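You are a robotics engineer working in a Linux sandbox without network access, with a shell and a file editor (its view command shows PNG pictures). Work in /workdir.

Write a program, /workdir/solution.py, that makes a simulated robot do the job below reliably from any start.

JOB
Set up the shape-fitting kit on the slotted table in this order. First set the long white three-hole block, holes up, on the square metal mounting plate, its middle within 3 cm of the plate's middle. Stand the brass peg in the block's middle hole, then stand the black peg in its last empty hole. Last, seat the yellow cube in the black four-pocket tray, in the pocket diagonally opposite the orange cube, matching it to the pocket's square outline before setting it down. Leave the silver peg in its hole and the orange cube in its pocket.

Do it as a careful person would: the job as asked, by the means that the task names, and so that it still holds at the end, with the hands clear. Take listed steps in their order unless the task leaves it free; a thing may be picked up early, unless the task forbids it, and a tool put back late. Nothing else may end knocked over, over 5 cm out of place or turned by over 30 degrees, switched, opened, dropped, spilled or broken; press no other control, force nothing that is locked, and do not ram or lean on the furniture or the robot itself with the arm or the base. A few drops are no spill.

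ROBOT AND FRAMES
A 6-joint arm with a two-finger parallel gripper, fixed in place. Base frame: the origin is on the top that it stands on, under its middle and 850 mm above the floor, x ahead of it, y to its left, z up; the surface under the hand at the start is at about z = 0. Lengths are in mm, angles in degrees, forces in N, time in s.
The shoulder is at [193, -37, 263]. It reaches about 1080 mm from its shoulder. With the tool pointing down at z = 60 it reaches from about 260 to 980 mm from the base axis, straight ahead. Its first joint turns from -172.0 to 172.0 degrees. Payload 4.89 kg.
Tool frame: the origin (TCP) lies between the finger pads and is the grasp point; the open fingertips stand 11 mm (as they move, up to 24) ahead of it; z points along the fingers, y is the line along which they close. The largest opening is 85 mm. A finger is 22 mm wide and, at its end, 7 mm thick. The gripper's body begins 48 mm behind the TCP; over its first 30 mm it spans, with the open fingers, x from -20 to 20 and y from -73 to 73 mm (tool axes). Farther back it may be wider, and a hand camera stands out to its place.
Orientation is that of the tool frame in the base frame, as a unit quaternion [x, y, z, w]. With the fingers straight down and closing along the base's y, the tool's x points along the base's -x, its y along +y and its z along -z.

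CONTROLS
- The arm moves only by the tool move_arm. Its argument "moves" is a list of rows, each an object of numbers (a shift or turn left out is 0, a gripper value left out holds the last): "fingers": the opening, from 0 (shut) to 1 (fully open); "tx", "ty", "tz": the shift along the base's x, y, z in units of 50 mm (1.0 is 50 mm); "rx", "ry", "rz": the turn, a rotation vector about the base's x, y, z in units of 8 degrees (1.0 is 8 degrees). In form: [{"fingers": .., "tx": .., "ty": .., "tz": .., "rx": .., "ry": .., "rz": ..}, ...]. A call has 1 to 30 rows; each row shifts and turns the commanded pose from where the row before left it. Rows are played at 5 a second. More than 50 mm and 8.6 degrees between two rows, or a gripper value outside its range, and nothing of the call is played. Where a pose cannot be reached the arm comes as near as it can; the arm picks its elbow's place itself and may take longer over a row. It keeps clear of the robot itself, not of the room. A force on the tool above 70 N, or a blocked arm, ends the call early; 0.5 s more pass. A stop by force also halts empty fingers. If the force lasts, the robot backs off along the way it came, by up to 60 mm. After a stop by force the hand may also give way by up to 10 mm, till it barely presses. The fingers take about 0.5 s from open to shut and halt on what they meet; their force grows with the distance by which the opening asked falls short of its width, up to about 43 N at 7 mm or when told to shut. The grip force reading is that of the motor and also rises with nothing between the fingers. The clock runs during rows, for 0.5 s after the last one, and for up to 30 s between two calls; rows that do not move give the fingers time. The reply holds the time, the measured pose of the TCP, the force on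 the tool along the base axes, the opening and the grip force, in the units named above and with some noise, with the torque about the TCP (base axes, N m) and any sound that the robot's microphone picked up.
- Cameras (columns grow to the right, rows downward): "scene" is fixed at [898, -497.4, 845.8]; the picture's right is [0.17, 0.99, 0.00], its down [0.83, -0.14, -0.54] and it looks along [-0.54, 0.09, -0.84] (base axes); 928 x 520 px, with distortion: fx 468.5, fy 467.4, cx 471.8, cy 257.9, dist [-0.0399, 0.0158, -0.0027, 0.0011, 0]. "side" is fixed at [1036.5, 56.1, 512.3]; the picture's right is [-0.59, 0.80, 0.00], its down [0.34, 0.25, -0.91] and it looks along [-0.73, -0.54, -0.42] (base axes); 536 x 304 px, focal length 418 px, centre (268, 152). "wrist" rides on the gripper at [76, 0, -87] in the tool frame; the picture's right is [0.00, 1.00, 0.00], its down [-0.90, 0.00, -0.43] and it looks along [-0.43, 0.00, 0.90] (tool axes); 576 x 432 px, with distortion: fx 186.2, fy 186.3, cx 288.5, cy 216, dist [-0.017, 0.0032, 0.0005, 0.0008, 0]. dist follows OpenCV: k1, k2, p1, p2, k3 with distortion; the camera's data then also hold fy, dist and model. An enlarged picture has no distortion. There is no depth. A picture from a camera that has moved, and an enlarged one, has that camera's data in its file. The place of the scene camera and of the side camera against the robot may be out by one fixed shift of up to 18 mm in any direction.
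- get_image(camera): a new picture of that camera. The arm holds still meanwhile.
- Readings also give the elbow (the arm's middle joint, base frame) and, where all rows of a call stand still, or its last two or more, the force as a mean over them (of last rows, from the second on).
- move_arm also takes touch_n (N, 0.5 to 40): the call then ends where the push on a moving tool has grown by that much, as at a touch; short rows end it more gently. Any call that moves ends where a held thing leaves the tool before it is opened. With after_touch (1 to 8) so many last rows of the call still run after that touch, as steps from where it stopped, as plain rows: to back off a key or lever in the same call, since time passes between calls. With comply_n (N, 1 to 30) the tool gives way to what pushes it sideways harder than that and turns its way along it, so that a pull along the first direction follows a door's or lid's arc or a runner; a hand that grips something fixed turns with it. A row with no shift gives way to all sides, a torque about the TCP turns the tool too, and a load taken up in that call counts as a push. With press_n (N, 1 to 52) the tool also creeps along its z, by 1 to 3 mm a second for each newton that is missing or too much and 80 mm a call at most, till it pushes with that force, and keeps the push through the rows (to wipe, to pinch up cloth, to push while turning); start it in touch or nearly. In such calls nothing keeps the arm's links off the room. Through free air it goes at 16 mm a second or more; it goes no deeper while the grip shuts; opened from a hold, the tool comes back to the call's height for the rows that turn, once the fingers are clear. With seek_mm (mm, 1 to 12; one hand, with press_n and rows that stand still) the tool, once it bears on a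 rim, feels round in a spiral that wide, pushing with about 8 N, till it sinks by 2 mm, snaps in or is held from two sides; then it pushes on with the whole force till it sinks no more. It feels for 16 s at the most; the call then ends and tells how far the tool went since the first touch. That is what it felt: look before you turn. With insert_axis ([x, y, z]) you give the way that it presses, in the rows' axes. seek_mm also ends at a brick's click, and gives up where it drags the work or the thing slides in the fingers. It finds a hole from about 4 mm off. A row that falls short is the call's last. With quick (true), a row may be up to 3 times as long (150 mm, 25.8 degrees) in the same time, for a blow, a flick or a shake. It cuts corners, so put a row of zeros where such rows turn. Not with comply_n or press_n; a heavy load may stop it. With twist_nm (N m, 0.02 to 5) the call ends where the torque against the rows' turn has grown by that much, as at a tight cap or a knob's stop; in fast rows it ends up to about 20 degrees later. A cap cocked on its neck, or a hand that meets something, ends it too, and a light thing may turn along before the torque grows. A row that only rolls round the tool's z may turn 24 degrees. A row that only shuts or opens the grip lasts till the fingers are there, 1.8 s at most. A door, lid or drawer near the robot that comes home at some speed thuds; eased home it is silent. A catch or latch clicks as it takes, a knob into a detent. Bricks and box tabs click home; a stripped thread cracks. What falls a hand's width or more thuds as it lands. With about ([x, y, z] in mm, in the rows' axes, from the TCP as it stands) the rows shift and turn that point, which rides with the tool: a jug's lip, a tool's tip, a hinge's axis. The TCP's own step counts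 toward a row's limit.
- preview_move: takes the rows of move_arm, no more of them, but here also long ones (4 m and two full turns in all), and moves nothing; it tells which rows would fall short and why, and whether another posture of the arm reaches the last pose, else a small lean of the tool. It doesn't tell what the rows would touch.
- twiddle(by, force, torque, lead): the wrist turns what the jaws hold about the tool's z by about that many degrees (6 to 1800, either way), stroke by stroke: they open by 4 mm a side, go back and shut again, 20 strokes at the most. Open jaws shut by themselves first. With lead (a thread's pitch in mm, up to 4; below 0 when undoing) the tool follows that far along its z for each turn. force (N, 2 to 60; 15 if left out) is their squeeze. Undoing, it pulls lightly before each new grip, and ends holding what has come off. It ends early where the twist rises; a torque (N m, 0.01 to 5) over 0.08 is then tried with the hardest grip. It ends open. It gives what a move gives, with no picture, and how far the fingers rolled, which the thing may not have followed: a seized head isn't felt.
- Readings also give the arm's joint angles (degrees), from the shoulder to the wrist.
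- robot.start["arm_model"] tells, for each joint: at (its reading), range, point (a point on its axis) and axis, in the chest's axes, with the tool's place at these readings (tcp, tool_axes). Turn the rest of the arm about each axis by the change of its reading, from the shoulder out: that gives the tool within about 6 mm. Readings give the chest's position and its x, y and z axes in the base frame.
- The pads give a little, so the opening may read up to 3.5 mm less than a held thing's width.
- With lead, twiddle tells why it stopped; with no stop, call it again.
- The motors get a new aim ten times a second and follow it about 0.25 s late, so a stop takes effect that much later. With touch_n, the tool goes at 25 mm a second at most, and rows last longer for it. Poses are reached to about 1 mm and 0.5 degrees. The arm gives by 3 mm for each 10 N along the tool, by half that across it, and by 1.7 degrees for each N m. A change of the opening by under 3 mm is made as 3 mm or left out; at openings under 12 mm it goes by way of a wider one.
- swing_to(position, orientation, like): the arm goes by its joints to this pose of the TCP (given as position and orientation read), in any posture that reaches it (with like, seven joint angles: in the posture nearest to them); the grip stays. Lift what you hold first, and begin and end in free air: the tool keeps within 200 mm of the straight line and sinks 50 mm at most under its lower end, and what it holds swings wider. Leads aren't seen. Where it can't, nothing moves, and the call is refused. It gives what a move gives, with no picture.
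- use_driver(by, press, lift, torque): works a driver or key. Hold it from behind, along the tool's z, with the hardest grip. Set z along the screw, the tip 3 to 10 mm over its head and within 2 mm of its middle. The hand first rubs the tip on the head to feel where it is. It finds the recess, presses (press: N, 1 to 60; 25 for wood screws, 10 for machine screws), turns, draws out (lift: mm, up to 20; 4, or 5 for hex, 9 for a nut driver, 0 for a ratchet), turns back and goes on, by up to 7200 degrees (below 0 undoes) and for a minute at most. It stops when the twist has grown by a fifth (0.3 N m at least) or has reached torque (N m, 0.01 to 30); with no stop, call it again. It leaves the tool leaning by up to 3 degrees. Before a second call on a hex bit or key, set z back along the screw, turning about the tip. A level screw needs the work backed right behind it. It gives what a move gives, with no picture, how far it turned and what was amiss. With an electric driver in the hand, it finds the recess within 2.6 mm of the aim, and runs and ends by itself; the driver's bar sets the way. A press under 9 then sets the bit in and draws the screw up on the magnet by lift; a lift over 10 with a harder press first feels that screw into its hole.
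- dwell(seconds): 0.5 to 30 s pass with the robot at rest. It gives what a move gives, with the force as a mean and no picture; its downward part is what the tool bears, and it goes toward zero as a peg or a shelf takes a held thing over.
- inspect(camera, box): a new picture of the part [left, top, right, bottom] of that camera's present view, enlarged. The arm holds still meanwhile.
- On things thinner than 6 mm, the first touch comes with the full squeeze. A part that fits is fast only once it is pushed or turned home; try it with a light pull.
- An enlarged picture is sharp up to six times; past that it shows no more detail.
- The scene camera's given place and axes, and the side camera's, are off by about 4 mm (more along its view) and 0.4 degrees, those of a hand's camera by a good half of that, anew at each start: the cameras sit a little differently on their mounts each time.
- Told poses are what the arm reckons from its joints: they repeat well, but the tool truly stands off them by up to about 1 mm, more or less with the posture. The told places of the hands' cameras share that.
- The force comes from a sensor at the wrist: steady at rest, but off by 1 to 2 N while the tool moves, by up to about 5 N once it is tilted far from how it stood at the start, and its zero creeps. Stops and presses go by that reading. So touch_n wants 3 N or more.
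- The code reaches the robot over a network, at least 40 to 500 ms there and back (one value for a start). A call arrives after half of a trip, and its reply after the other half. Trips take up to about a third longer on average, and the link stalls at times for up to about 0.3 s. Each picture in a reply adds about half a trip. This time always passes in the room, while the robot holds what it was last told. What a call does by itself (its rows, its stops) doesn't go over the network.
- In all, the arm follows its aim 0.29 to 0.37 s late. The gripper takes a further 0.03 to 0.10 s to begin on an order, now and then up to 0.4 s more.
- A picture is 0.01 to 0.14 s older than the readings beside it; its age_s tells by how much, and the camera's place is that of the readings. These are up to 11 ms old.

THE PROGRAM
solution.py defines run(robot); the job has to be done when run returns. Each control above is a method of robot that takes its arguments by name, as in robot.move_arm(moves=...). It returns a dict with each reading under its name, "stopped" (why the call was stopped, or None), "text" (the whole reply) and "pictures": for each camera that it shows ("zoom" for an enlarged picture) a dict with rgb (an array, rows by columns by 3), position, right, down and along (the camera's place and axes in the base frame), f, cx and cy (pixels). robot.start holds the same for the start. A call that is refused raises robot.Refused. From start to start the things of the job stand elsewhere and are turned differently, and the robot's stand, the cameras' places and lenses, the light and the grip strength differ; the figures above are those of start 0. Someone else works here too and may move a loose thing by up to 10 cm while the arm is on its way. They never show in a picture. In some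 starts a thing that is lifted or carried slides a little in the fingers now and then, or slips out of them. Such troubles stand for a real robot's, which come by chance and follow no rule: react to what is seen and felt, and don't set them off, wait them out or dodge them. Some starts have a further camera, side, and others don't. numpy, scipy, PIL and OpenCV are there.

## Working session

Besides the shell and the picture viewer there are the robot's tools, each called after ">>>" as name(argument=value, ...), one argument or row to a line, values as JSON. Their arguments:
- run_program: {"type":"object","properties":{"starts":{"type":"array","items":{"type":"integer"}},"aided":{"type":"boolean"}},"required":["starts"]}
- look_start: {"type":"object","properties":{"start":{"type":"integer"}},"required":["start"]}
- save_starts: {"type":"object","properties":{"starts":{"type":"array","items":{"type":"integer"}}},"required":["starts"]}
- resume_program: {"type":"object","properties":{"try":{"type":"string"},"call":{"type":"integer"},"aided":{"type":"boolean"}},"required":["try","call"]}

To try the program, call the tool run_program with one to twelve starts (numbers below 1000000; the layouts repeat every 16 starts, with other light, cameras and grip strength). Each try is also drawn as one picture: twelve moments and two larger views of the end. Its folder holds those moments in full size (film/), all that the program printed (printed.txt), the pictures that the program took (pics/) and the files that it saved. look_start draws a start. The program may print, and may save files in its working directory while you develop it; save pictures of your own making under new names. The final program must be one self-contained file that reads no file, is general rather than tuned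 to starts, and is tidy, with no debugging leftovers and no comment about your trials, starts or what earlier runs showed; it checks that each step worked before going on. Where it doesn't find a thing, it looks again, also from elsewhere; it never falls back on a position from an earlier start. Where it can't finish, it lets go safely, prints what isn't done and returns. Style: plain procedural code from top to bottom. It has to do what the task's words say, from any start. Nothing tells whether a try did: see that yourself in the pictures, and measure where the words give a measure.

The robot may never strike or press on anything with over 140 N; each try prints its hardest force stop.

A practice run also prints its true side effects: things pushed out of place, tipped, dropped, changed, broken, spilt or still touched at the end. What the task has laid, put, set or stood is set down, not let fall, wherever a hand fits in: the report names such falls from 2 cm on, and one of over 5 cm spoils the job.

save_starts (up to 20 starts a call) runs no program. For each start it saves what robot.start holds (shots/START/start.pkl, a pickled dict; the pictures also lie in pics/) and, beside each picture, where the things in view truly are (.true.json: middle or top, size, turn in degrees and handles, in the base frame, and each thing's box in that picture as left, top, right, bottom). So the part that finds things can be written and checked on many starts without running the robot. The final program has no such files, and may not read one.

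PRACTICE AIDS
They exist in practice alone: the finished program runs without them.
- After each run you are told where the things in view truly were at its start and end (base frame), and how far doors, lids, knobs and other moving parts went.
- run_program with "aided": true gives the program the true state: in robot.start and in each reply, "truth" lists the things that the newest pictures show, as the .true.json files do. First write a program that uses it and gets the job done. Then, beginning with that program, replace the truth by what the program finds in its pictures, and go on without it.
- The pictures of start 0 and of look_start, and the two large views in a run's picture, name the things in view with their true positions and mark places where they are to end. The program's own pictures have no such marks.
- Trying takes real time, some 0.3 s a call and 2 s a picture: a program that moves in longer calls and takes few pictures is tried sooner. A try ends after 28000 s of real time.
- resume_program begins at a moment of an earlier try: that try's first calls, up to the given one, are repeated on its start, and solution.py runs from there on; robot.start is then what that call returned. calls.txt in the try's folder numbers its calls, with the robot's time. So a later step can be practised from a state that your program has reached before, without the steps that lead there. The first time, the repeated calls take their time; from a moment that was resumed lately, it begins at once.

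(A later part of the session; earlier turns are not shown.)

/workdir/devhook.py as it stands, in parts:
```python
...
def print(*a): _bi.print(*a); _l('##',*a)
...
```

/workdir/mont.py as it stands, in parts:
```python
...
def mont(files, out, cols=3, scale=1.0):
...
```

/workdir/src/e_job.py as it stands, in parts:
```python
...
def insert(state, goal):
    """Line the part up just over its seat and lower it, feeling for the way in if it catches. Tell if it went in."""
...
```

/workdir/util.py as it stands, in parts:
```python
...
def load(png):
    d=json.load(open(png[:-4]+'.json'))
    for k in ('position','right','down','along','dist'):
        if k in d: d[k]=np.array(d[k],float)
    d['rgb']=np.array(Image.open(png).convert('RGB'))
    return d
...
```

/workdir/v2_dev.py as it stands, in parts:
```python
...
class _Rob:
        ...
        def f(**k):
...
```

>>> run_program(
  starts=[320,321,322,323,324,325,326,327,328,329,330,331],
)

```text
start 320: the program ran to its end; ended at 408 s after 176 calls; force stops 0; side effects: none; picture: runs/018_start320/film.png
truly, at the start (base frame, mm): peg block middle [278.0, -364.0, 15.0], turned 90.0 degrees; mounting plate top [215.0, -551.0, 15.0], turned 90.0 degrees; brass peg middle [325.0, -200.0, 30.0], turned 90.0 degrees; peg block's middle hole top [278.0, -364.0, 5.0], turned 90.0 degrees; plastic peg middle [653.0, -449.0, 30.0], turned -37.0 degrees; peg block's right hole top [278.0, -319.0, 5.0], turned 90.0 degrees; yellow cube middle [724.0, -532.0, 25.0], turned -13.0 degrees; pallet's back right pocket top [516.0, -520.0, 4.0], turned 90.0 degrees; aluminium peg middle [278.0, -409.0, 35.0], turned 90.0 degrees; feeder power switch middle [571.0, -191.0, 115.0], turned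 to -12.0 degrees (shut -12.0, open 12.0); hopper lid middle [653.0, -171.0, 148.0], turned to -0.0 degrees (shut 0.0, open 110.0); socket screw middle [654.0, -201.0, 104.0], turned 95.0 degrees; cube pallet middle [545.0, -550.0, 9.0], turned 90.0 degrees; orange cube middle [575.0, -579.0, 29.0], turned 90.0 degrees; socket screw middle [645.0, -147.0, 104.0], turned 125.0 degrees; screw feeder middle [670.0, -171.0, 75.0], turned 90.0 degrees
truly, at the end (base frame, mm): peg block middle [215.0, -552.0, 30.0], turned 90.0 degrees; mounting plate top [215.0, -551.0, 15.0], turned 90.0 degrees; brass peg middle [215.0, -552.0, 50.0], turned 62.0 degrees; peg block's middle hole top [215.0, -552.0, 20.0], turned 90.0 degrees; plastic peg middle [215.0, -508.0, 50.0], turned -82.0 degrees; peg block's right hole top [215.0, -507.0, 20.0], turned 90.0 degrees; yellow cube middle [516.0, -521.0, 29.0], turned -90.0 degrees; pallet's back right pocket top [516.0, -520.0, 4.0], turned 90.0 degrees; aluminium peg middle [216.0, -597.0, 50.0], turned 90.0 degrees; cube pallet middle [545.0, -550.0, 9.0], turned 90.0 degrees; red cube middle [202.0, -824.0, 25.0], turned 68.0 degrees; orange cube middle [575.0, -579.0, 29.0], turned 90.0 degrees
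truly, parts that move: feeder power switch turns from -12 (shut) to 12 (open) degrees: -12 at the start, -12 to -12 on the way, -12 at the end; hopper lid turns from 0 (shut) to 110 (open) degrees: -0 at the start, -0 to -0 on the way, -0 at the end
The block is in place.
The brass peg is in place.
The black peg is in place.
The yellow cube is in place.
The kit is set up.

start 321: the program ran to its end; ended at 357 s after 184 calls; force stops 0; side effects: none; picture: runs/018_start321/film.png
truly, at the start (base frame, mm): peg block middle [437.0, -161.0, 15.0], turned 90.0 degrees; mounting plate top [215.0, -551.0, 15.0], turned 90.0 degrees; brass peg middle [325.0, -200.0, 30.0], turned 90.0 degrees; peg block's middle hole top [437.0, -161.0, 5.0], turned 90.0 degrees; plastic peg middle [558.0, -310.0, 30.0], turned -71.0 degrees; peg block's right hole top [437.0, -116.0, 5.0], turned 90.0 degrees; yellow cube middle [651.0, -635.0, 25.0], turned -2.0 degrees; pallet's back right pocket top [516.0, -520.0, 4.0], turned 90.0 degrees; aluminium peg middle [437.0, -206.0, 35.0], turned 90.0 degrees; cube pallet middle [545.0, -550.0, 9.0], turned 90.0 degrees; feeder power switch middle [571.0, -191.0, 115.0], turned to -12.0 degrees (shut -12.0, open 12.0); orange cube middle [575.0, -579.0, 29.0], turned 90.0 degrees; socket screw middle [610.0, -176.0, 104.0], turned 173.0 degrees; socket screw middle [654.0, -201.0, 104.0], turned 95.0 degrees; hopper lid middle [653.0, -171.0, 148.0], turned to -0.0 degrees (shut 0.0, open 110.0); socket screw middle [645.0, -147.0, 104.0], turned 125.0 degrees
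truly, at the end (base frame, mm): peg block middle [213.0, -552.0, 30.0], turned 90.0 degrees; mounting plate top [215.0, -551.0, 15.0], turned 90.0 degrees; brass peg middle [214.0, -553.0, 50.0], turned 60.0 degrees; peg block's middle hole top [213.0, -552.0, 20.0], turned 90.0 degrees; plastic peg middle [214.0, -508.0, 50.0], turned 155.0 degrees; peg block's right hole top [213.0, -507.0, 20.0], turned 90.0 degrees; yellow cube middle [515.0, -520.0, 29.0], turned -90.0 degrees; pallet's back right pocket top [516.0, -520.0, 4.0], turned 90.0 degrees; aluminium peg middle [214.0, -597.0, 50.0], turned 90.0 degrees; red cube middle [202.0, -824.0, 25.0], turned 68.0 degrees; cube pallet middle [545.0, -550.0, 9.0], turned 90.0 degrees; orange cube middle [575.0, -579.0, 29.0], turned 90.0 degrees
truly, parts that move: feeder power switch turns from -12 (shut) to 12 (open) degrees: -12 at the start, -12 to -12 on the way, -12 at the end; hopper lid turns from 0 (shut) to 110 (open) degrees: -0 at the start, -0 to -0 on the way, -0 at the end; emergency stop button slides from 0 (shut) to 5 (open) mm: 0 at the start, 0 to 0 on the way, 0 at the end
The block is in place.
The brass peg is in place.
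The black peg is in place.
The yellow cube is in place.
The kit is set up.

start 322: the program ran to its end; ended at 367 s after 183 calls; force stops 0; side effects: none; picture: runs/018_start322/film.png
truly, at the start (base frame, mm): peg block middle [309.0, -425.0, 15.0], turned 0.0 degrees; mounting plate top [248.0, -215.0, 15.0], turned 0.0 degrees; brass peg middle [600.0, -325.0, 30.0], turned 0.0 degrees; peg block's middle hole top [309.0, -425.0, 5.0], turned 0.0 degrees; plastic peg middle [448.0, -649.0, 30.0], turned -3.0 degrees; peg block's right hole top [354.0, -425.0, 5.0], turned 0.0 degrees; yellow cube middle [101.0, -863.0, 25.0], turned -156.0 degrees; pallet's back right pocket top [279.0, -516.0, 4.0], turned 0.0 degrees; aluminium peg middle [264.0, -425.0, 35.0], turned 0.0 degrees; feeder power switch middle [608.0, -571.0, 115.0], turned to -12.0 degrees (shut -12.0, open 12.0)
truly, at the end (base frame, mm): peg block middle [248.0, -215.0, 30.0], turned 0.0 degrees; mounting plate top [248.0, -215.0, 15.0], turned 0.0 degrees; brass peg middle [248.0, -215.0, 50.0], turned -135.0 degrees; peg block's middle hole top [248.0, -215.0, 20.0], turned 0.0 degrees; plastic peg middle [292.0, -216.0, 50.0], turned -153.0 degrees; peg block's right hole top [293.0, -216.0, 20.0], turned 0.0 degrees; yellow cube middle [280.0, -516.0, 29.0], turned 180.0 degrees; pallet's back right pocket top [279.0, -516.0, 4.0], turned 0.0 degrees; aluminium peg middle [203.0, -215.0, 50.0], turned 0.0 degrees; red cube middle [-24.0, -202.0, 25.0], turned -22.0 degrees
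truly, parts that move: feeder power switch turns from -12 (shut) to 12 (open) degrees: -12 at the start, -12 to -12 on the way, -12 at the end; hopper lid turns from 0 (shut) to 110 (open) degrees: -0 at the start, -0 to -0 on the way, -0 at the end; pendant power button slides from 0 (shut) to 2 (open) mm: -0 at the start, -0 to -0 on the way, -0 at the end; emergency stop button slides from 0 (shut) to 5 (open) mm: 0 at the start, 0 to 0 on the way, 0 at the end
The block is in place.
The brass peg is in place.
The black peg is in place.
The yellow cube is in place.
The kit is set up.

start 323: the program ran to its end; ended at 355 s after 178 calls; force stops 0; side effects: none; picture: runs/018_start323/film.png
truly, at the start (base frame, mm): peg block middle [586.0, 99.0, 15.0], turned 135.0 degrees; mounting plate top [542.0, -238.0, 15.0], turned 135.0 degrees; brass peg middle [371.0, 88.0, 30.0], turned 135.0 degrees; peg block's middle hole top [586.0, 99.0, 5.0], turned 135.0 degrees; plastic peg middle [486.0, 139.0, 30.0], turned -107.0 degrees; peg block's right hole top [555.0, 131.0, 5.0], turned 135.0 degrees; yellow cube middle [1033.0, -114.0, 25.0], turned -159.0 degrees; pallet's back right pocket top [733.0, -4.0, 4.0], turned 135.0 degrees; red cube middle [725.0, -440.0, 25.0], turned 113.0 degrees
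truly, at the end (base frame, mm): peg block middle [543.0, -238.0, 30.0], turned 135.0 degrees; mounting plate top [542.0, -238.0, 15.0], turned 135.0 degrees; brass peg middle [543.0, -238.0, 50.0], turned 105.0 degrees; peg block's middle hole top [543.0, -238.0, 20.0], turned 135.0 degrees; plastic peg middle [511.0, -207.0, 50.0], turned -152.0 degrees; peg block's right hole top [511.0, -206.0, 20.0], turned 135.0 degrees; yellow cube middle [732.0, -4.0, 29.0], turned -45.0 degrees; pallet's back right pocket top [733.0, -4.0, 4.0], turned 135.0 degrees; aluminium peg middle [575.0, -270.0, 50.0], turned 135.0 degrees; cube pallet middle [774.0, -4.0, 9.0], turned 135.0 degrees; red cube middle [725.0, -440.0, 25.0], turned 113.0 degrees; orange cube middle [816.0, -4.0, 29.0], turned 135.0 degrees
truly, parts that move: feeder power switch turns from -12 (shut) to 12 (open) degrees: -12 at the start, -12 to -12 on the way, -12 at the end; hopper lid turns from 0 (shut) to 110 (open) degrees: -0 at the start, -0 to -0 on the way, -0 at the end; emergency stop button slides from 0 (shut) to 5 (open) mm: 0 at the start, 0 to 0 on the way, 0 at the end; pendant power button slides from 0 (shut) to 2 (open) mm: -0 at the start, -0 to -0 on the way, -0 at the end
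The block is in place.
The brass peg is in place.
The black peg is in place.
The yellow cube is in place.
The kit is set up.

start 324: the program ran to its end; ended at 390 s after 184 calls; force stops 0; side effects: none; picture: runs/018_start324/film.png
truly, at the start (base frame, mm): peg block middle [541.0, -150.0, 15.0], turned 0.0 degrees; mounting plate top [348.0, -215.0, 15.0], turned 0.0 degrees; brass peg middle [700.0, -325.0, 30.0], turned 0.0 degrees; peg block's middle hole top [541.0, -150.0, 5.0], turned 0.0 degrees; plastic peg middle [758.0, -439.0, 30.0], turned -18.0 degrees; peg block's right hole top [586.0, -150.0, 5.0], turned 0.0 degrees; yellow cube middle [77.0, -714.0, 25.0], turned 23.0 degrees; pallet's back right pocket top [379.0, -516.0, 4.0], turned 0.0 degrees; aluminium peg middle [496.0, -150.0, 35.0], turned 0.0 degrees; feeder power switch middle [708.0, -571.0, 115.0], turned to -12.0 degrees (shut -12.0, open 12.0); cube pallet middle [350.0, -545.0, 9.0], turned 0.0 degrees; orange cube middle [320.0, -575.0, 29.0], turned 0.0 degrees; socket screw middle [699.0, -654.0, 104.0], turned 5.0 degrees; hopper lid middle [728.0, -653.0, 148.0], turned to -0.0 degrees (shut 0.0, open 110.0)
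truly, at the end (base frame, mm): peg block middle [348.0, -215.0, 30.0], turned 0.0 degrees; mounting plate top [348.0, -215.0, 15.0], turned 0.0 degrees; brass peg middle [349.0, -215.0, 50.0], turned -136.0 degrees; peg block's middle hole top [348.0, -215.0, 20.0], turned 0.0 degrees; plastic peg middle [392.0, -216.0, 50.0], turned -153.0 degrees; peg block's right hole top [393.0, -215.0, 20.0], turned 0.0 degrees; yellow cube middle [379.0, -516.0, 29.0], turned 0.0 degrees; pallet's back right pocket top [379.0, -516.0, 4.0], turned 0.0 degrees; aluminium peg middle [303.0, -214.0, 50.0], turned 0.0 degrees; red cube middle [76.0, -202.0, 25.0], turned -22.0 degrees
truly, parts that move: feeder power switch turns from -12 (shut) to 12 (open) degrees: -12 at the start, -12 to -12 on the way, -12 at the end; hopper lid turns from 0 (shut) to 110 (open) degrees: -0 at the start, -0 to -0 on the way, -0 at the end; emergency stop button slides from 0 (shut) to 5 (open) mm: 0 at the start, 0 to 0 on the way, 0 at the end; pendant power button slides from 0 (shut) to 2 (open) mm: -0 at the start, -0 to -0 on the way, -0 at the end; upper table drawer slides from 0 (shut) to 360 (open) mm: 0 at the start, 0 to 0 on the way, 0 at the end
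The block is in place.
The brass peg is in place.
The black peg is in place.
The yellow cube is in place.
The kit is set up.

start 325: the program ran to its end; ended at 421 s after 228 calls; force stops 1, the hardest at 70 N; side effects: none; picture: runs/018_start325/film.png
truly, at the start (base frame, mm): peg block middle [351.0, -475.0, 15.0], turned 90.0 degrees; mounting plate top [215.0, -552.0, 15.0], turned 90.0 degrees; brass peg middle [325.0, -200.0, 30.0], turned 90.0 degrees; peg block's middle hole top [351.0, -475.0, 5.0], turned 90.0 degrees; plastic peg middle [440.0, -357.0, 30.0], turned 164.0 degrees; peg block's right hole top [351.0, -430.0, 5.0], turned 90.0 degrees; yellow cube middle [439.0, -765.0, 25.0], turned -58.0 degrees; pallet's back right pocket top [516.0, -521.0, 4.0], turned 90.0 degrees
truly, at the end (base frame, mm): peg block middle [215.0, -552.0, 30.0], turned 93.0 degrees; mounting plate top [215.0, -552.0, 15.0], turned 90.0 degrees; brass peg middle [215.0, -552.0, 50.0], turned 64.0 degrees; peg block's middle hole top [215.0, -552.0, 20.0], turned 93.0 degrees; plastic peg middle [213.0, -507.0, 50.0], turned 138.0 degrees; peg block's right hole top [212.0, -507.0, 20.0], turned 93.0 degrees; yellow cube middle [516.0, -520.0, 29.0], turned -90.0 degrees; pallet's back right pocket top [516.0, -521.0, 4.0], turned 90.0 degrees; aluminium peg middle [218.0, -596.0, 50.0], turned 104.0 degrees; red cube middle [202.0, -824.0, 25.0], turned 68.0 degrees; cube pallet middle [545.0, -550.0, 9.0], turned 90.0 degrees; orange cube middle [575.0, -580.0, 29.0], turned 90.0 degrees
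truly, parts that move: feeder power switch turns from -12 (shut) to 12 (open) degrees: -12 at the start, -12 to -12 on the way, -12 at the end; hopper lid turns from 0 (shut) to 110 (open) degrees: -0 at the start, -0 to -0 on the way, -0 at the end
Trouble: the block slipped out of the fingers.
Trouble: stopped in row 3: the force on the tool passed its limit at 70 N (the readings are from after the stop); the commanded pose is now the measured one.
The block is in place.
The brass peg is in place.
The black peg is in place.
The yellow cube is in place.
The kit is set up.

start 326: the program ran to its end; ended at 467 s after 240 calls; force stops 0; side effects: none; picture: runs/018_start326/film.png
truly, at the start (base frame, mm): peg block middle [552.0, -229.0, 15.0], turned 0.0 degrees; mounting plate top [248.0, -215.0, 15.0], turned 0.0 degrees; brass peg middle [600.0, -325.0, 30.0], turned 0.0 degrees; peg block's middle hole top [552.0, -229.0, 5.0], turned 0.0 degrees; plastic peg middle [399.0, -454.0, 30.0], turned 62.0 degrees; peg block's right hole top [597.0, -229.0, 5.0], turned 0.0 degrees; yellow cube middle [199.0, -684.0, 25.0], turned -101.0 degrees; pallet's back right pocket top [279.0, -516.0, 4.0], turned 0.0 degrees; aluminium peg middle [507.0, -229.0, 35.0], turned 0.0 degrees
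truly, at the end (base frame, mm): peg block middle [249.0, -215.0, 30.0], turned 0.0 degrees; mounting plate top [248.0, -215.0, 15.0], turned 0.0 degrees; brass peg middle [250.0, -216.0, 50.0], turned -173.0 degrees; peg block's middle hole top [249.0, -215.0, 20.0], turned 0.0 degrees; plastic peg middle [295.0, -216.0, 50.0], turned -58.0 degrees; peg block's right hole top [294.0, -215.0, 20.0], turned 0.0 degrees; yellow cube middle [280.0, -516.0, 29.0], turned -90.0 degrees; pallet's back right pocket top [279.0, -516.0, 4.0], turned 0.0 degrees; aluminium peg middle [204.0, -216.0, 50.0], turned 0.0 degrees; red cube middle [-24.0, -202.0, 25.0], turned -22.0 degrees
truly, parts that move: feeder power switch turns from -12 (shut) to 12 (open) degrees: -12 at the start, -12 to -12 on the way, -12 at the end; hopper lid turns from 0 (shut) to 110 (open) degrees: -0 at the start, -0 to -0 on the way, -0 at the end; emergency stop button slides from 0 (shut) to 5 (open) mm: 0 at the start, 0 to 0 on the way, 0 at the end; pendant power button slides from 0 (shut) to 2 (open) mm: -0 at the start, -0 to -0 on the way, -0 at the end
The block is in place.
Trouble: the brass peg slipped out of the fingers.
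The brass peg was put down, to be taken afresh.
The brass peg is in place.
The black peg is in place.
The yellow cube is in place.
The kit is set up.

start 327: the program ran to its end; ended at 381 s after 183 calls; force stops 0; side effects: none; picture: runs/018_start327/film.png
truly, at the start (base frame, mm): peg block middle [378.0, -403.0, 15.0], turned 90.0 degrees; mounting plate top [215.0, -551.0, 15.0], turned 90.0 degrees; brass peg middle [325.0, -200.0, 30.0], turned 90.0 degrees; peg block's middle hole top [378.0, -403.0, 5.0], turned 90.0 degrees; plastic peg middle [450.0, -116.0, 30.0], turned -156.0 degrees; peg block's right hole top [378.0, -358.0, 5.0], turned 90.0 degrees; yellow cube middle [761.0, -715.0, 25.0], turned 124.0 degrees; pallet's back right pocket top [516.0, -520.0, 4.0], turned 90.0 degrees; feeder power switch middle [571.0, -191.0, 115.0], turned to -12.0 degrees (shut -12.0, open 12.0); hopper lid middle [653.0, -171.0, 148.0], turned to -0.0 degrees (shut 0.0, open 110.0); socket screw middle [645.0, -147.0, 104.0], turned 125.0 degrees; socket screw middle [654.0, -201.0, 104.0], turned 95.0 degrees; screw feeder middle [670.0, -171.0, 75.0], turned 90.0 degrees; feeder cord middle [555.0, -70.0, 14.0]; feeder plug middle [702.0, -60.0, 29.0], turned 90.0 degrees; aluminium peg middle [378.0, -448.0, 35.0], turned 90.0 degrees
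truly, at the end (base frame, mm): peg block middle [216.0, -552.0, 30.0], turned 90.0 degrees; mounting plate top [215.0, -551.0, 15.0], turned 90.0 degrees; brass peg middle [216.0, -552.0, 50.0], turned 61.0 degrees; peg block's middle hole top [216.0, -552.0, 20.0], turned 90.0 degrees; plastic peg middle [216.0, -507.0, 50.0], turned 144.0 degrees; peg block's right hole top [216.0, -507.0, 20.0], turned 90.0 degrees; yellow cube middle [516.0, -520.0, 29.0], turned 91.0 degrees; pallet's back right pocket top [516.0, -520.0, 4.0], turned 90.0 degrees; aluminium peg middle [216.0, -597.0, 50.0], turned 90.0 degrees; cube pallet middle [545.0, -550.0, 9.0], turned 90.0 degrees; red cube middle [202.0, -824.0, 25.0], turned 68.0 degrees; orange cube middle [575.0, -579.0, 29.0], turned 90.0 degrees
truly, parts that move: feeder power switch turns from -12 (shut) to 12 (open) degrees: -12 at the start, -12 to -12 on the way, -12 at the end; hopper lid turns from 0 (shut) to 110 (open) degrees: -0 at the start, -0 to -0 on the way, -0 at the end; emergency stop button slides from 0 (shut) to 5 (open) mm: 0 at the start, 0 to 0 on the way, 0 at the end
The block is in place.
The brass peg is in place.
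The black peg is in place.
The yellow cube is in place.
The kit is set up.

start 328: the program ran to its end; ended at 335 s after 185 calls; force stops 0; side effects: none; picture: runs/018_start328/film.png
truly, at the start (base frame, mm): peg block middle [337.0, -231.0, 15.0], turned 90.0 degrees; mounting plate top [165.0, -552.0, 15.0], turned 90.0 degrees; brass peg middle [275.0, -200.0, 30.0], turned 90.0 degrees; peg block's middle hole top [337.0, -231.0, 5.0], turned 90.0 degrees; plastic peg middle [597.0, -476.0, 30.0], turned 131.0 degrees; peg block's right hole top [337.0, -186.0, 5.0], turned 90.0 degrees; yellow cube middle [625.0, -584.0, 25.0], turned 102.0 degrees; pallet's back right pocket top [466.0, -521.0, 4.0], turned 90.0 degrees; cube pallet middle [495.0, -550.0, 9.0], turned 90.0 degrees; orange cube middle [525.0, -580.0, 29.0], turned 90.0 degrees; aluminium peg middle [337.0, -276.0, 35.0], turned 90.0 degrees; feeder power switch middle [521.0, -192.0, 115.0], turned to -12.0 degrees (shut -12.0, open 12.0); socket screw middle [560.0, -176.0, 104.0], turned 173.0 degrees; socket screw middle [604.0, -201.0, 104.0], turned 95.0 degrees; hopper lid middle [603.0, -172.0, 148.0], turned to -0.0 degrees (shut 0.0, open 110.0)
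truly, at the end (base frame, mm): peg block middle [165.0, -551.0, 30.0], turned 90.0 degrees; mounting plate top [165.0, -552.0, 15.0], turned 90.0 degrees; brass peg middle [165.0, -550.0, 50.0], turned 75.0 degrees; peg block's middle hole top [165.0, -551.0, 20.0], turned 90.0 degrees; plastic peg middle [165.0, -507.0, 50.0], turned 86.0 degrees; peg block's right hole top [165.0, -506.0, 20.0], turned 90.0 degrees; yellow cube middle [466.0, -520.0, 29.0], turned 90.0 degrees; pallet's back right pocket top [466.0, -521.0, 4.0], turned 90.0 degrees; aluminium peg middle [165.0, -596.0, 50.0], turned 90.0 degrees; red cube middle [152.0, -824.0, 25.0], turned 68.0 degrees; cube pallet middle [495.0, -550.0, 9.0], turned 90.0 degrees; orange cube middle [525.0, -580.0, 29.0], turned 90.0 degrees
truly, parts that move: feeder power switch turns from -12 (shut) to 12 (open) degrees: -12 at the start, -12 to -12 on the way, -12 at the end; hopper lid turns from 0 (shut) to 110 (open) degrees: -0 at the start, -0 to -0 on the way, -0 at the end
The block is in place.
The brass peg is in place.
The black peg is in place.
The yellow cube is in place.
The kit is set up.

start 329: the program ran to its end; ended at 355 s after 182 calls; force stops 0; side effects: none; picture: runs/018_start329/film.png
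truly, at the start (base frame, mm): peg block middle [463.0, -171.0, 15.0], turned 0.0 degrees; mounting plate top [248.0, -215.0, 15.0], turned 0.0 degrees; brass peg middle [600.0, -325.0, 30.0], turned 0.0 degrees; peg block's middle hole top [463.0, -171.0, 5.0], turned 0.0 degrees; plastic peg middle [653.0, -459.0, 30.0], turned 74.0 degrees; peg block's right hole top [508.0, -171.0, 5.0], turned 0.0 degrees; yellow cube middle [68.0, -861.0, 25.0], turned -138.0 degrees; pallet's back right pocket top [279.0, -516.0, 4.0], turned 0.0 degrees; orange cube middle [220.0, -575.0, 29.0], turned 0.0 degrees; cube pallet middle [250.0, -545.0, 9.0], turned 0.0 degrees; feeder power switch middle [608.0, -571.0, 115.0], turned to -12.0 degrees (shut -12.0, open 12.0); hopper lid middle [628.0, -653.0, 148.0], turned to -0.0 degrees (shut 0.0, open 110.0); socket screw middle [599.0, -654.0, 104.0], turned 5.0 degrees; socket screw middle [624.0, -610.0, 104.0], turned 83.0 degrees; socket screw middle [653.0, -645.0, 104.0], turned 35.0 degrees; aluminium peg middle [418.0, -171.0, 35.0], turned 0.0 degrees
truly, at the end (base frame, mm): peg block middle [249.0, -216.0, 30.0], turned 0.0 degrees; mounting plate top [248.0, -215.0, 15.0], turned 0.0 degrees; brass peg middle [250.0, -215.0, 50.0], turned -134.0 degrees; peg block's middle hole top [249.0, -216.0, 20.0], turned 0.0 degrees; plastic peg middle [294.0, -217.0, 50.0], turned -61.0 degrees; peg block's right hole top [294.0, -216.0, 20.0], turned 0.0 degrees; yellow cube middle [280.0, -516.0, 29.0], turned -90.0 degrees; pallet's back right pocket top [279.0, -516.0, 4.0], turned 0.0 degrees; aluminium peg middle [204.0, -216.0, 50.0], turned 0.0 degrees; red cube middle [-24.0, -202.0, 25.0], turned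 -22.0 degrees
truly, parts that move: feeder power switch turns from -12 (shut) to 12 (open) degrees: -12 at the start, -12 to -12 on the way, -12 at the end; hopper lid turns from 0 (shut) to 110 (open) degrees: -0 at the start, -0 to -0 on the way, -0 at the end; pendant power button slides from 0 (shut) to 2 (open) mm: -0 at the start, -0 to -0 on the way, -0 at the end; emergency stop button slides from 0 (shut) to 5 (open) mm: 0 at the start, 0 to 0 on the way, 0 at the end
The block is in place.
The brass peg is in place.
The black peg is in place.
The yellow cube is in place.
The kit is set up.

start 330: the program ran to its end; ended at 469 s after 196 calls; force stops 0; side effects: none; picture: runs/018_start330/film.png
truly, at the start (base frame, mm): peg block middle [804.0, 171.0, 15.0], turned 45.0 degrees; mounting plate top [398.0, 95.0, 15.0], turned 45.0 degrees; brass peg middle [725.0, 265.0, 30.0], turned 45.0 degrees; peg block's middle hole top [804.0, 171.0, 5.0], turned 45.0 degrees; plastic peg middle [958.0, -107.0, 30.0], turned -1.0 degrees; peg block's right hole top [836.0, 202.0, 5.0], turned 45.0 degrees; yellow cube middle [518.0, -562.0, 25.0], turned 6.0 degrees; pallet's back right pocket top [633.0, -96.0, 4.0], turned 45.0 degrees; aluminium peg middle [772.0, 139.0, 35.0], turned 45.0 degrees
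truly, at the end (base frame, mm): peg block middle [399.0, 95.0, 30.0], turned 47.0 degrees; mounting plate top [398.0, 95.0, 15.0], turned 45.0 degrees; brass peg middle [400.0, 96.0, 50.0], turned -108.0 degrees; peg block's middle hole top [399.0, 95.0, 20.0], turned 47.0 degrees; plastic peg middle [430.0, 128.0, 50.0], turned -73.0 degrees; peg block's right hole top [430.0, 128.0, 20.0], turned 47.0 degrees; yellow cube middle [633.0, -96.0, 29.0], turned 45.0 degrees; pallet's back right pocket top [633.0, -96.0, 4.0], turned 45.0 degrees; aluminium peg middle [369.0, 62.0, 50.0], turned 57.0 degrees; red cube middle [196.0, -89.0, 25.0], turned 23.0 degrees
truly, parts that move: feeder power switch turns from -12 (shut) to 12 (open) degrees: -12 at the start, -12 to -12 on the way, -12 at the end; hopper lid turns from 0 (shut) to 110 (open) degrees: -0 at the start, -0 to -0 on the way, -0 at the end; pendant power button slides from 0 (shut) to 2 (open) mm: -0 at the start, -0 to -0 on the way, -0 at the end; emergency stop button slides from 0 (shut) to 5 (open) mm: 0 at the start, 0 to 0 on the way, 0 at the end
Trouble: the block slipped out of the fingers.
The block is in place.
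The brass peg is in place.
The black peg is in place.
The yellow cube is in place.
The kit is set up.

start 331: the program ran to its end; ended at 428 s after 192 calls; force stops 1, the hardest at 70 N; side effects: none; picture: runs/018_start331/film.png
truly, at the start (base frame, mm): peg block middle [229.0, -272.0, 15.0], turned 90.0 degrees; mounting plate top [215.0, -551.0, 15.0], turned 90.0 degrees; brass peg middle [325.0, -200.0, 30.0], turned 90.0 degrees; peg block's middle hole top [229.0, -272.0, 5.0], turned 90.0 degrees; plastic peg middle [308.0, -326.0, 30.0], turned 179.0 degrees; peg block's right hole top [229.0, -227.0, 5.0], turned 90.0 degrees; yellow cube middle [604.0, -753.0, 25.0], turned 93.0 degrees; pallet's back right pocket top [516.0, -520.0, 4.0], turned 90.0 degrees; feeder power switch middle [571.0, -191.0, 115.0], turned to -12.0 degrees (shut -12.0, open 12.0); hopper lid middle [653.0, -171.0, 148.0], turned to -0.0 degrees (shut 0.0, open 110.0); socket screw middle [610.0, -176.0, 104.0], turned 173.0 degrees; socket screw middle [654.0, -201.0, 104.0], turned 95.0 degrees; socket screw middle [645.0, -147.0, 104.0], turned 125.0 degrees; screw feeder middle [670.0, -171.0, 75.0], turned 90.0 degrees; feeder cord middle [555.0, -70.0, 14.0]; feeder plug middle [702.0, -60.0, 29.0], turned 90.0 degrees
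truly, at the end (base frame, mm): peg block middle [215.0, -552.0, 30.0], turned 90.0 degrees; mounting plate top [215.0, -551.0, 15.0], turned 90.0 degrees; brass peg middle [215.0, -552.0, 50.0], turned 61.0 degrees; peg block's middle hole top [215.0, -552.0, 20.0], turned 90.0 degrees; plastic peg middle [213.0, -507.0, 50.0], turned 165.0 degrees; peg block's right hole top [214.0, -507.0, 20.0], turned 90.0 degrees; yellow cube middle [515.0, -520.0, 29.0], turned 90.0 degrees; pallet's back right pocket top [516.0, -520.0, 4.0], turned 90.0 degrees; aluminium peg middle [215.0, -597.0, 50.0], turned 90.0 degrees; red cube middle [202.0, -824.0, 25.0], turned 68.0 degrees; cube pallet middle [545.0, -550.0, 9.0], turned 90.0 degrees; orange cube middle [575.0, -579.0, 29.0], turned 90.0 degrees
truly, parts that move: feeder power switch turns from -12 (shut) to 12 (open) degrees: -12 at the start, -12 to -12 on the way, -12 at the end; hopper lid turns from 0 (shut) to 110 (open) degrees: -0 at the start, -0 to -0 on the way, -0 at the end; pendant power button slides from 0 (shut) to 2 (open) mm: -0 at the start, -0 to -0 on the way, -0 at the end; emergency stop button slides from 0 (shut) to 5 (open) mm: 0 at the start, 0 to 0 on the way, 0 at the end
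Trouble: stopped in row 3: the force on the tool passed its limit at 70 N (the readings are from after the stop); the commanded pose is now the measured one.
The block is in place.
The brass peg is in place.
The black peg is in place.
The yellow cube is in place.
The kit is set up.
```

```bash
cd /workdir && ls runs/018_start331 | head; grep -n -i -B7 -A4 "limit\|70 N" runs/018_start331/calls.txt | cut -c1-260 | head -40; head -c 600 runs/018_start331/calls.txt
```

```text
calls.txt
film
film.png
pics
printed.txt
solution.py
1 4.4 s move_arm
2 4.7 s get_image
3 7.7 s move_arm
4 8.1 s get_image
5 11.1 s move_arm
6 11.4 s get_image
7 14.5 s move_arm
8 14.8 s get_image
9 17.9 s move_arm
10 18.2 s get_image
11 21.4 s move_arm
12 21.7 s get_image
13 25.0 s move_arm
14 25.3 s get_image
15 28.6 s move_arm
16 29.0 s get_image
17 32.2 s move_arm
18 32.6 s get_image
19 35.9 s move_arm
20 36.2 s get_image
21 39.8 s move_arm
22 40.2 s get_image
23 43.7 s move_arm
24 44.0 s get_image
25 47.5 s move_arm
26 47.8 s get_image
27 51.4 s move_arm
28 51.7 s get_image
29 55.1 s move_arm
30 55.5 s get_image
31 58.0 s move_arm
32 58.4 s
```

View /workdir/runs/018_start331/film.png

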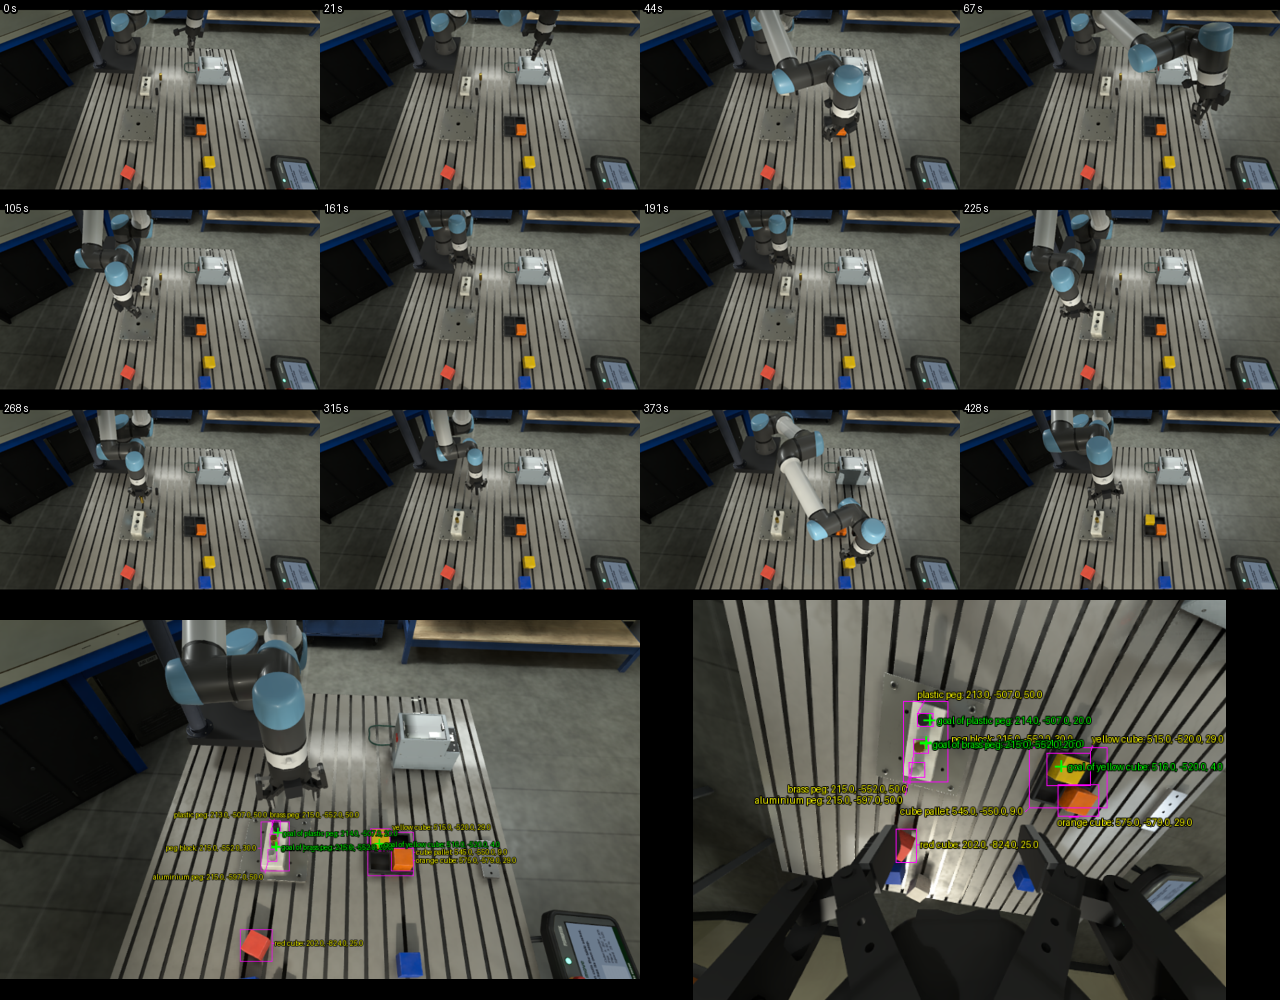

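```bash
cd /workdir && awk '$2>140 && $2<215' runs/018_start331/calls.txt | tr '\n' ';'; echo; ls runs/018_start331/pics/*.png | sed -n 26,38p | xargs -n1 basename | tr '\n' ' '; echo; awk '$2>130 && $2<235' runs/018_start325/calls.txt | tr '\n' ';'; ls runs/018_start325/pics/*.png | sed -n 26,48p | xargs -n1 basename | tr '\n' ' '; cat mont.py
```

```text
52 152.3 s move_arm;53 152.7 s inspect;54 155.3 s move_arm;55 155.7 s inspect;56 158.0 s preview_move;57 160.8 s move_arm;58 162.4 s move_arm;59 164.4 s move_arm;60 164.8 s inspect;61 166.7 s move_arm;62 170.9 s move_arm;63 171.3 s inspect;64 173.8 s move_arm;65 175.6 s move_arm;66 179.0 s move_arm;67 180.8 s move_arm;68 181.2 s inspect;69 183.8 s move_arm;70 184.1 s inspect;71 186.7 s preview_move;72 189.4 s move_arm;73 191.3 s move_arm;74 193.3 s move_arm;75 193.7 s inspect;76 195.5 s move_arm;77 199.7 s move_arm;78 200.0 s inspect;79 202.1 s move_arm;80 204.0 s move_arm;81 204.4 s inspect;82 205.1 s preview_move;83 211.1 s move_arm;84 211.5 s inspect;85 213.4 s move_arm;
059_zoom.png 062_zoom.png 064_zoom.png 067_zoom.png 069_zoom.png 075_zoom.png 079_zoom.png 085_zoom.png 087_zoom.png 093_zoom.png 096_zoom.png 100_zoom.png 103_zoom.png 
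52 131.0 s move_arm;53 131.1 s inspect;54 133.3 s move_arm;55 133.4 s inspect;56 135.6 s preview_move;57 138.5 s move_arm;58 140.0 s move_arm;59 141.8 s move_arm;60 141.8 s inspect;61 143.3 s move_arm;62 147.2 s move_arm;63 147.3 s inspect;64 149.0 s move_arm;65 150.8 s move_arm;66 150.8 s inspect;67 151.1 s preview_move;68 154.7 s move_arm;69 156.8 s dwell;70 159.3 s move_arm;71 161.3 s move_arm;72 161.3 s inspect;73 163.6 s move_arm;74 163.6 s inspect;75 168.5 s move_arm;76 168.5 s inspect;77 170.8 s move_arm;78 170.9 s inspect;79 173.3 s move_arm;80 173.4 s inspect;81 175.6 s move_arm;82 175.7 s inspect;83 189.2 s move_arm;84 189.2 s inspect;85 191.5 s move_arm;86 191.6 s inspect;87 193.6 s preview_move;88 196.1 s move_arm;89 197.7 s move_arm;90 199.2 s move_arm;91 199.2 s inspect;92 200.7 s move_arm;93 204.5 s move_arm;94 204.5 s inspect;95 206.0 s move_arm;96 208.0 s move_arm;97 211.1 s move_arm;98 212.7 s move_arm;99 212.7 s inspect;100 215.0 s move_arm;101 215.1 s inspect;102 217.8 s preview_move;103 220.4 s move_arm;104 221.9 s move_arm;105 223.7 s move_arm;106 223.7 s inspect;107 225.2 s move_arm;108 229.2 s move_arm;109 229.2 s inspect;110 230.9 s move_arm;111 232.6 s move_arm;112 232.7 s inspect;113 234.2 s preview_move;059_zoom.png 062_zoom.png 064_zoom.png 067_zoom.png 069_zoom.png 075_zoom.png 079_zoom.png 082_zoom.png 089_zoom.png 091_zoom.png 094_zoom.png 096_zoom.png 098_zoom.png 100_zoom.png 103_zoom.png 105_zoom.png 111_zoom.png 114_zoom.png 120_zoom.png 122_zoom.png 128_zoom.png 131_zoom.png 134_zoom.png import sys, numpy as np
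from PIL import Image, ImageDraw
def mont(files, out, cols=3, scale=1.0):
    ims=[Image.open(f).convert('RGB') for f in files]
    ims=[i.resize((int(i.width*scale),int(i.height*scale))) for i in ims]
    w=max(i.width for i in ims); h=max(i.height for i in ims)
    rows=(len(ims)+cols-1)//cols
    M=Image.new('RGB',(w*cols,h*rows))
    for k,(i,f) in enumerate(zip(ims,files)):
        ImageDraw.Draw(i).text((3,3),'/'.join(f.split('/')[-3:]).replace('pics/',''),fill=(0,255,0))
        M.paste(i,((k%cols)*w,(k//cols)*h))
    M.save(out)
if __name__=='__main__':
    mont(sys.argv[4:], sys.argv[1], int(sys.argv[2]), float(sys.argv[3]))
```

```bash
cd /workdir && cat > t34.py <<'E'
import glob,sys
from mont import mont
def at(d,call):
    L=[l.split() for l in open(d+'/calls.txt')]; k=sum(1 for l in L if int(l[0])<=call and l[3] in('inspect','get_image'))
    P=sorted((f for f in glob.glob(d+'/pics/*.png') if not f.split('/')[-1].startswith('000_')),key=lambda f:int(f.split('/')[-1].split('_')[0])); return P[k-1]
if __name__=='__main__':
    F=[at('runs/018_start331',c) for c in(60,63,78)]+[at('runs/018_start325',c) for c in(91,94,109)]
    mont(F,'pics/f.png',3,1.0); print(F)
E
python t34.py; python - <<'E'
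import json,glob
import sys; sys.path.insert(0,'/workdir')
from t34 import at
for d,cs in(('/workdir/runs/018_start331',(63,68,78)),('/workdir/runs/018_start325',(63,94,99,109))):
    for c in cs:
        j=json.load(open(at(d,c)[:-3]+'json')); print(d[-3:],c,j['position'],j['right'])
E
```

```text
['runs/018_start331/pics/075_zoom.png', 'runs/018_start331/pics/079_zoom.png', 'runs/018_start331/pics/096_zoom.png', 'runs/018_start325/pics/111_zoom.png', 'runs/018_start325/pics/114_zoom.png', 'runs/018_start325/pics/131_zoom.png']
331 63 [230.0, -201.1, 109.7] [1.0, -0.0059, -0.0006]
331 68 [145.6, -268.3, 286.7] [0.8464, 0.5325, -0.0019]
331 78 [229.5, -201.6, 109.9] [1.0, -0.0038, 0.0017]
325 63 [350.3, -351.4, 110.0] [1.0, -0.0023, 0.0007]
325 94 [325.1, -480.9, 132.7] [0.9987, 0.0519, -0.0038]
325 99 [244.7, -541.8, 286.9] [0.8991, 0.4376, 0.0002]
325 109 [339.7, -478.3, 123.7] [0.9983, 0.0595, -0.0025]
```

View /workdir/pics/f.png

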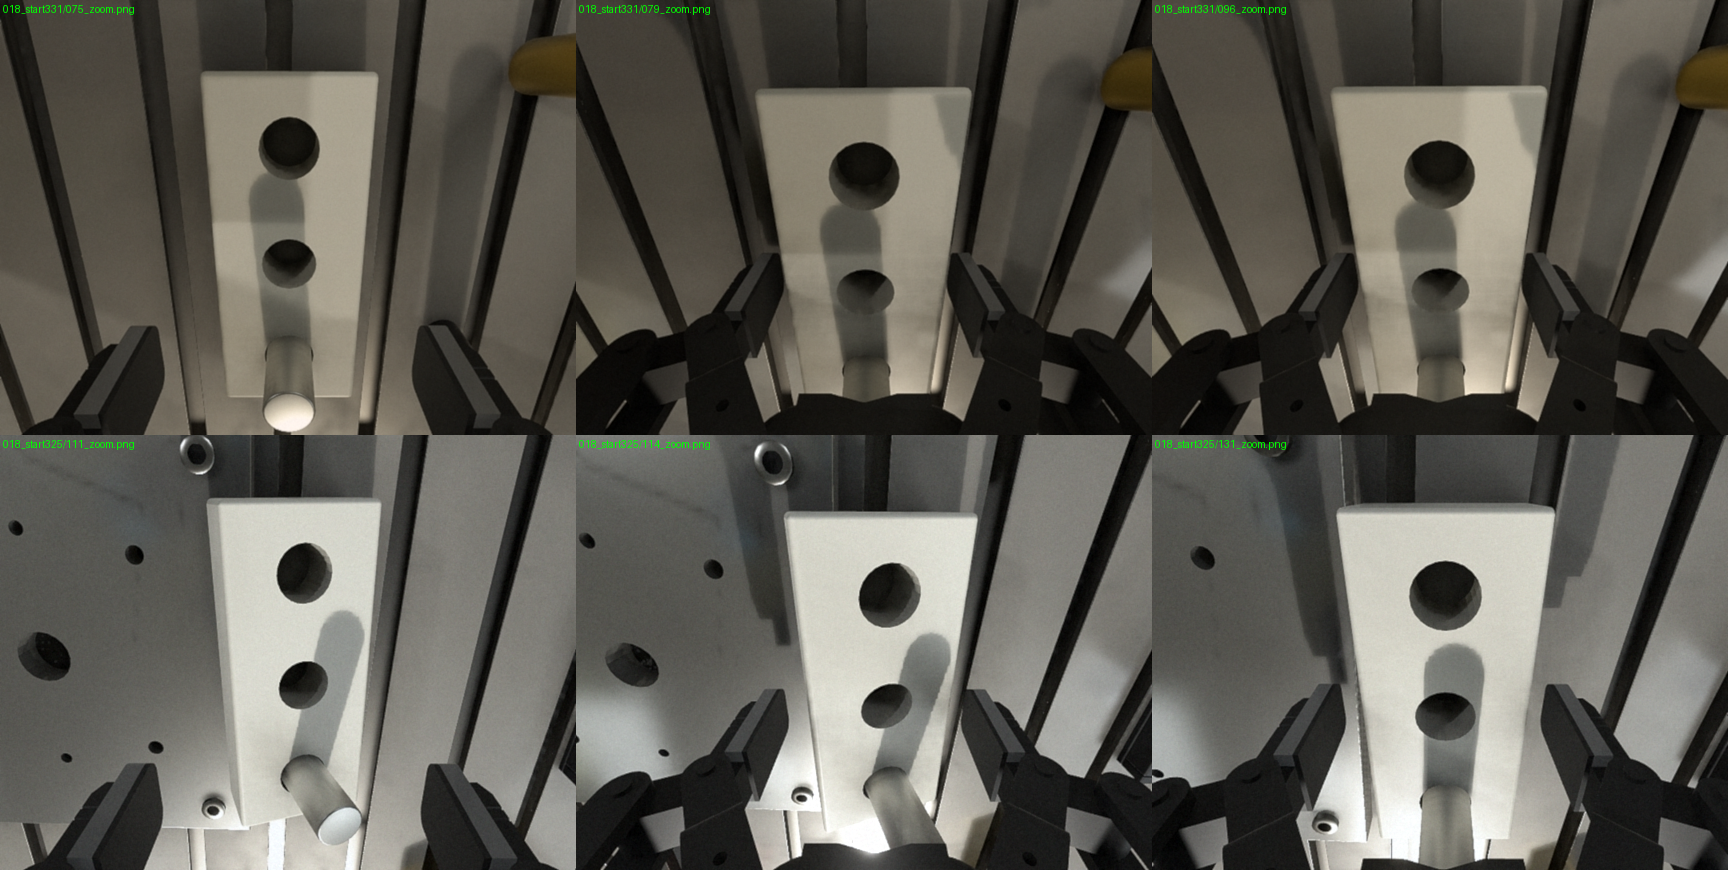

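```bash
cd /workdir && cat > solution.py <<'E'
def run(robot):
    def go(tag, rows):
        r = robot.move_arm(moves=rows)
        print(tag, r['position'], r['ft_force'], r['finger_gap'], r['grip_force'], (r['stopped'] or '')[:50])
        return r
    F = lambda g, **k: dict(fingers=g / 85, **k)
    print(robot.start.get('position'), robot.start.get('finger_gap'))
    for k in range(3):
        go('shut  ', [F(0)] * 3); go('  open', [F(76)] * 3)
    for k in range(2):
        go('near  ', [F(65)] * 3); go('shut2 ', [F(0)] * 3); go('  open', [F(76)] * 3)
    for k in range(2):
        go('steps ', [F(g) for g in (70, 65, 61, 57, 53, 0, 0)]); go('  open', [F(76)] * 3)
    for k in range(2):
        go('52    ', [F(52)] * 3); go('shut3 ', [F(0)] * 3); go('  open', [F(76)] * 3)
E
```

```text
(no output)
```

>>> resume_program(
  try="018_start331",
  call=63,
)

```text
start 331: the program ran to its end; ended at 216 s after 22 calls; force stops 9, the hardest at 70 N; side effects: peg block is still touched; picture: runs/019_start331/film.png
truly, at the start (base frame, mm): peg block middle [229.0, -272.0, 15.0], turned 90.0 degrees; mounting plate top [215.0, -551.0, 15.0], turned 90.0 degrees; brass peg middle [325.0, -200.0, 30.0], turned 90.0 degrees; peg block's middle hole top [229.0, -272.0, 5.0], turned 90.0 degrees; plastic peg middle [308.0, -326.0, 30.0], turned 179.0 degrees; peg block's right hole top [229.0, -227.0, 5.0], turned 90.0 degrees; yellow cube middle [604.0, -753.0, 25.0], turned 93.0 degrees; pallet's back right pocket top [516.0, -520.0, 4.0], turned 90.0 degrees; feeder power switch middle [571.0, -191.0, 115.0], turned to -12.0 degrees (shut -12.0, open 12.0); hopper lid middle [653.0, -171.0, 148.0], turned to -0.0 degrees (shut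 0.0, open 110.0); socket screw middle [610.0, -176.0, 104.0], turned 173.0 degrees; socket screw middle [654.0, -201.0, 104.0], turned 95.0 degrees; socket screw middle [645.0, -147.0, 104.0], turned 125.0 degrees; screw feeder middle [670.0, -171.0, 75.0], turned 90.0 degrees; feeder cord middle [555.0, -70.0, 14.0]; feeder plug middle [702.0, -60.0, 29.0], turned 90.0 degrees
truly, at the end (base frame, mm): peg block middle [229.0, -271.0, 15.0], turned 90.0 degrees; mounting plate top [215.0, -551.0, 15.0], turned 90.0 degrees; brass peg middle [325.0, -200.0, 30.0], turned 90.0 degrees; peg block's middle hole top [229.0, -271.0, 5.0], turned 90.0 degrees; plastic peg middle [308.0, -326.0, 30.0], turned 179.0 degrees; peg block's right hole top [229.0, -226.0, 5.0], turned 90.0 degrees; yellow cube middle [604.0, -753.0, 25.0], turned 93.0 degrees; pallet's back right pocket top [516.0, -520.0, 4.0], turned 90.0 degrees; aluminium peg middle [229.0, -317.0, 35.0], turned 89.0 degrees; feeder power switch middle [571.0, -191.0, 115.0], turned to -12.0 degrees (shut -12.0, open 12.0); feeder cord middle [555.0, -70.0, 14.0]; socket screw middle [610.0, -176.0, 104.0], turned 173.0 degrees; cube pallet middle [545.0, -550.0, 9.0], turned 90.0 degrees; socket screw middle [645.0, -147.0, 104.0], turned 125.0 degrees
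truly, parts that move: feeder power switch turns from -12 (shut) to 12 (open) degrees: -12 at the start, -12 to -12 on the way, -12 at the end; hopper lid turns from 0 (shut) to 110 (open) degrees: -0 at the start, -0 to -0 on the way, -0 at the end
[228.9, -277.3, 22.6] 76.2
shut   [229.2, -277.5, 22.7] [-3.6, 14.5, 46.4] 59.8 33.4 stopped in row 3: the force on the tool passed its
  open [229.1, -277.5, 23.0] [0.2, -0.1, 0.5] 76.5 0.0 
shut   [229.3, -278.1, 23.7] [0.8, -1.2, 1.1] 59.8 33.6 stopped in row 3: the force on the tool passed its
  open [229.2, -278.0, 23.2] [-0.3, -0.1, 0.2] 76.5 0.0 
shut   [229.2, -277.6, 23.7] [0.6, 0.5, 0.7] 59.8 34.2 
  open [229.4, -277.6, 23.1] [-0.3, -0.1, 0.6] 76.5 0.2 
near   [229.4, -277.6, 23.1] [-0.3, 0.1, 0.6] 65.6 0.1 
shut2  [229.3, -277.2, 23.4] [-0.7, 1.5, 0.6] 59.8 33.5 
  open [229.4, -277.6, 23.3] [0.4, 0.7, 0.3] 76.5 0.0 
near   [229.4, -277.6, 23.3] [-0.1, 0.6, 0.6] 65.6 0.0 
shut2  [229.6, -277.6, 23.7] [1.0, -0.9, 0.2] 59.8 33.7 
  open [229.4, -277.4, 22.9] [-0.1, -0.1, 0.6] 76.5 0.0 
steps  [229.3, -278.2, 23.2] [0.3, -0.8, 1.1] 59.8 33.3 
  open [229.1, -277.8, 22.7] [0.2, -0.7, 0.6] 76.5 0.0 
steps  [229.2, -278.3, 23.5] [0.3, -1.4, 0.7] 59.8 33.2 stopped in row 7: the force on the tool passed its
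  open [229.5, -277.9, 22.3] [-0.4, 0.3, 1.1] 76.5 0.1 stopped in row 1: the force on the tool passed its
52     [229.7, -278.0, 23.3] [1.4, -2.1, 0.3] 59.8 32.7 stopped in row 3: the force on the tool passed its
shut3  [229.7, -278.1, 23.2] [0.3, -2.0, 1.5] 59.8 33.0 stopped in row 3: the force on the tool passed its
  open [229.5, -277.7, 22.0] [0.7, 0.5, 0.7] 76.8 0.0 
52     [229.7, -278.5, 23.7] [0.6, -2.1, 0.8] 59.8 33.4 stopped in row 3: the force on the tool passed its
shut3  [229.7, -278.5, 22.8] [0.8, -2.7, 0.9] 59.8 33.7 stopped in row 3: the force on the tool passed its
  open [229.6, -278.2, 21.7] [0.3, 0.4, 1.1] 69.7 0.1 stopped in row 1: the force on the tool passed its
```

```bash
cd /workdir && cat > solution.py <<'E'
def run(robot):
    F = lambda g, **k: dict(fingers=g / 85, **k)
    r = robot.start
    for z in (21, 23, 25, 27, 30):
        out = []
        for k in range(6):
            r = robot.move_arm(moves=[dict(tz=(z - r['position'][2]) / 50), F(76), F(76)])
            z0 = r['position'][2]
            r = robot.move_arm(moves=[F(0)] * 3)
            out.append('%.1f>%.1f F%.0f%s' % (z0, r['position'][2], r['ft_force'][2], ' STOP' if r['stopped'] else ''))
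            r = robot.move_arm(moves=[F(76)] * 3)
            if r['stopped']:
                out.append('(open stop)'); r = robot.move_arm(moves=[F(76)] * 3)
        print(z, out)
    r = robot.move_arm(moves=[F(66)] * 3)
    r = robot.move_arm(moves=[dict(tz=-0.02)] * 20, touch_n=4); print('touch', r['position'], r['finger_gap'], r['stopped'])
    robot.move_arm(moves=[dict(tz=0.5)] * 3)
E
```

```text
(no output)
```

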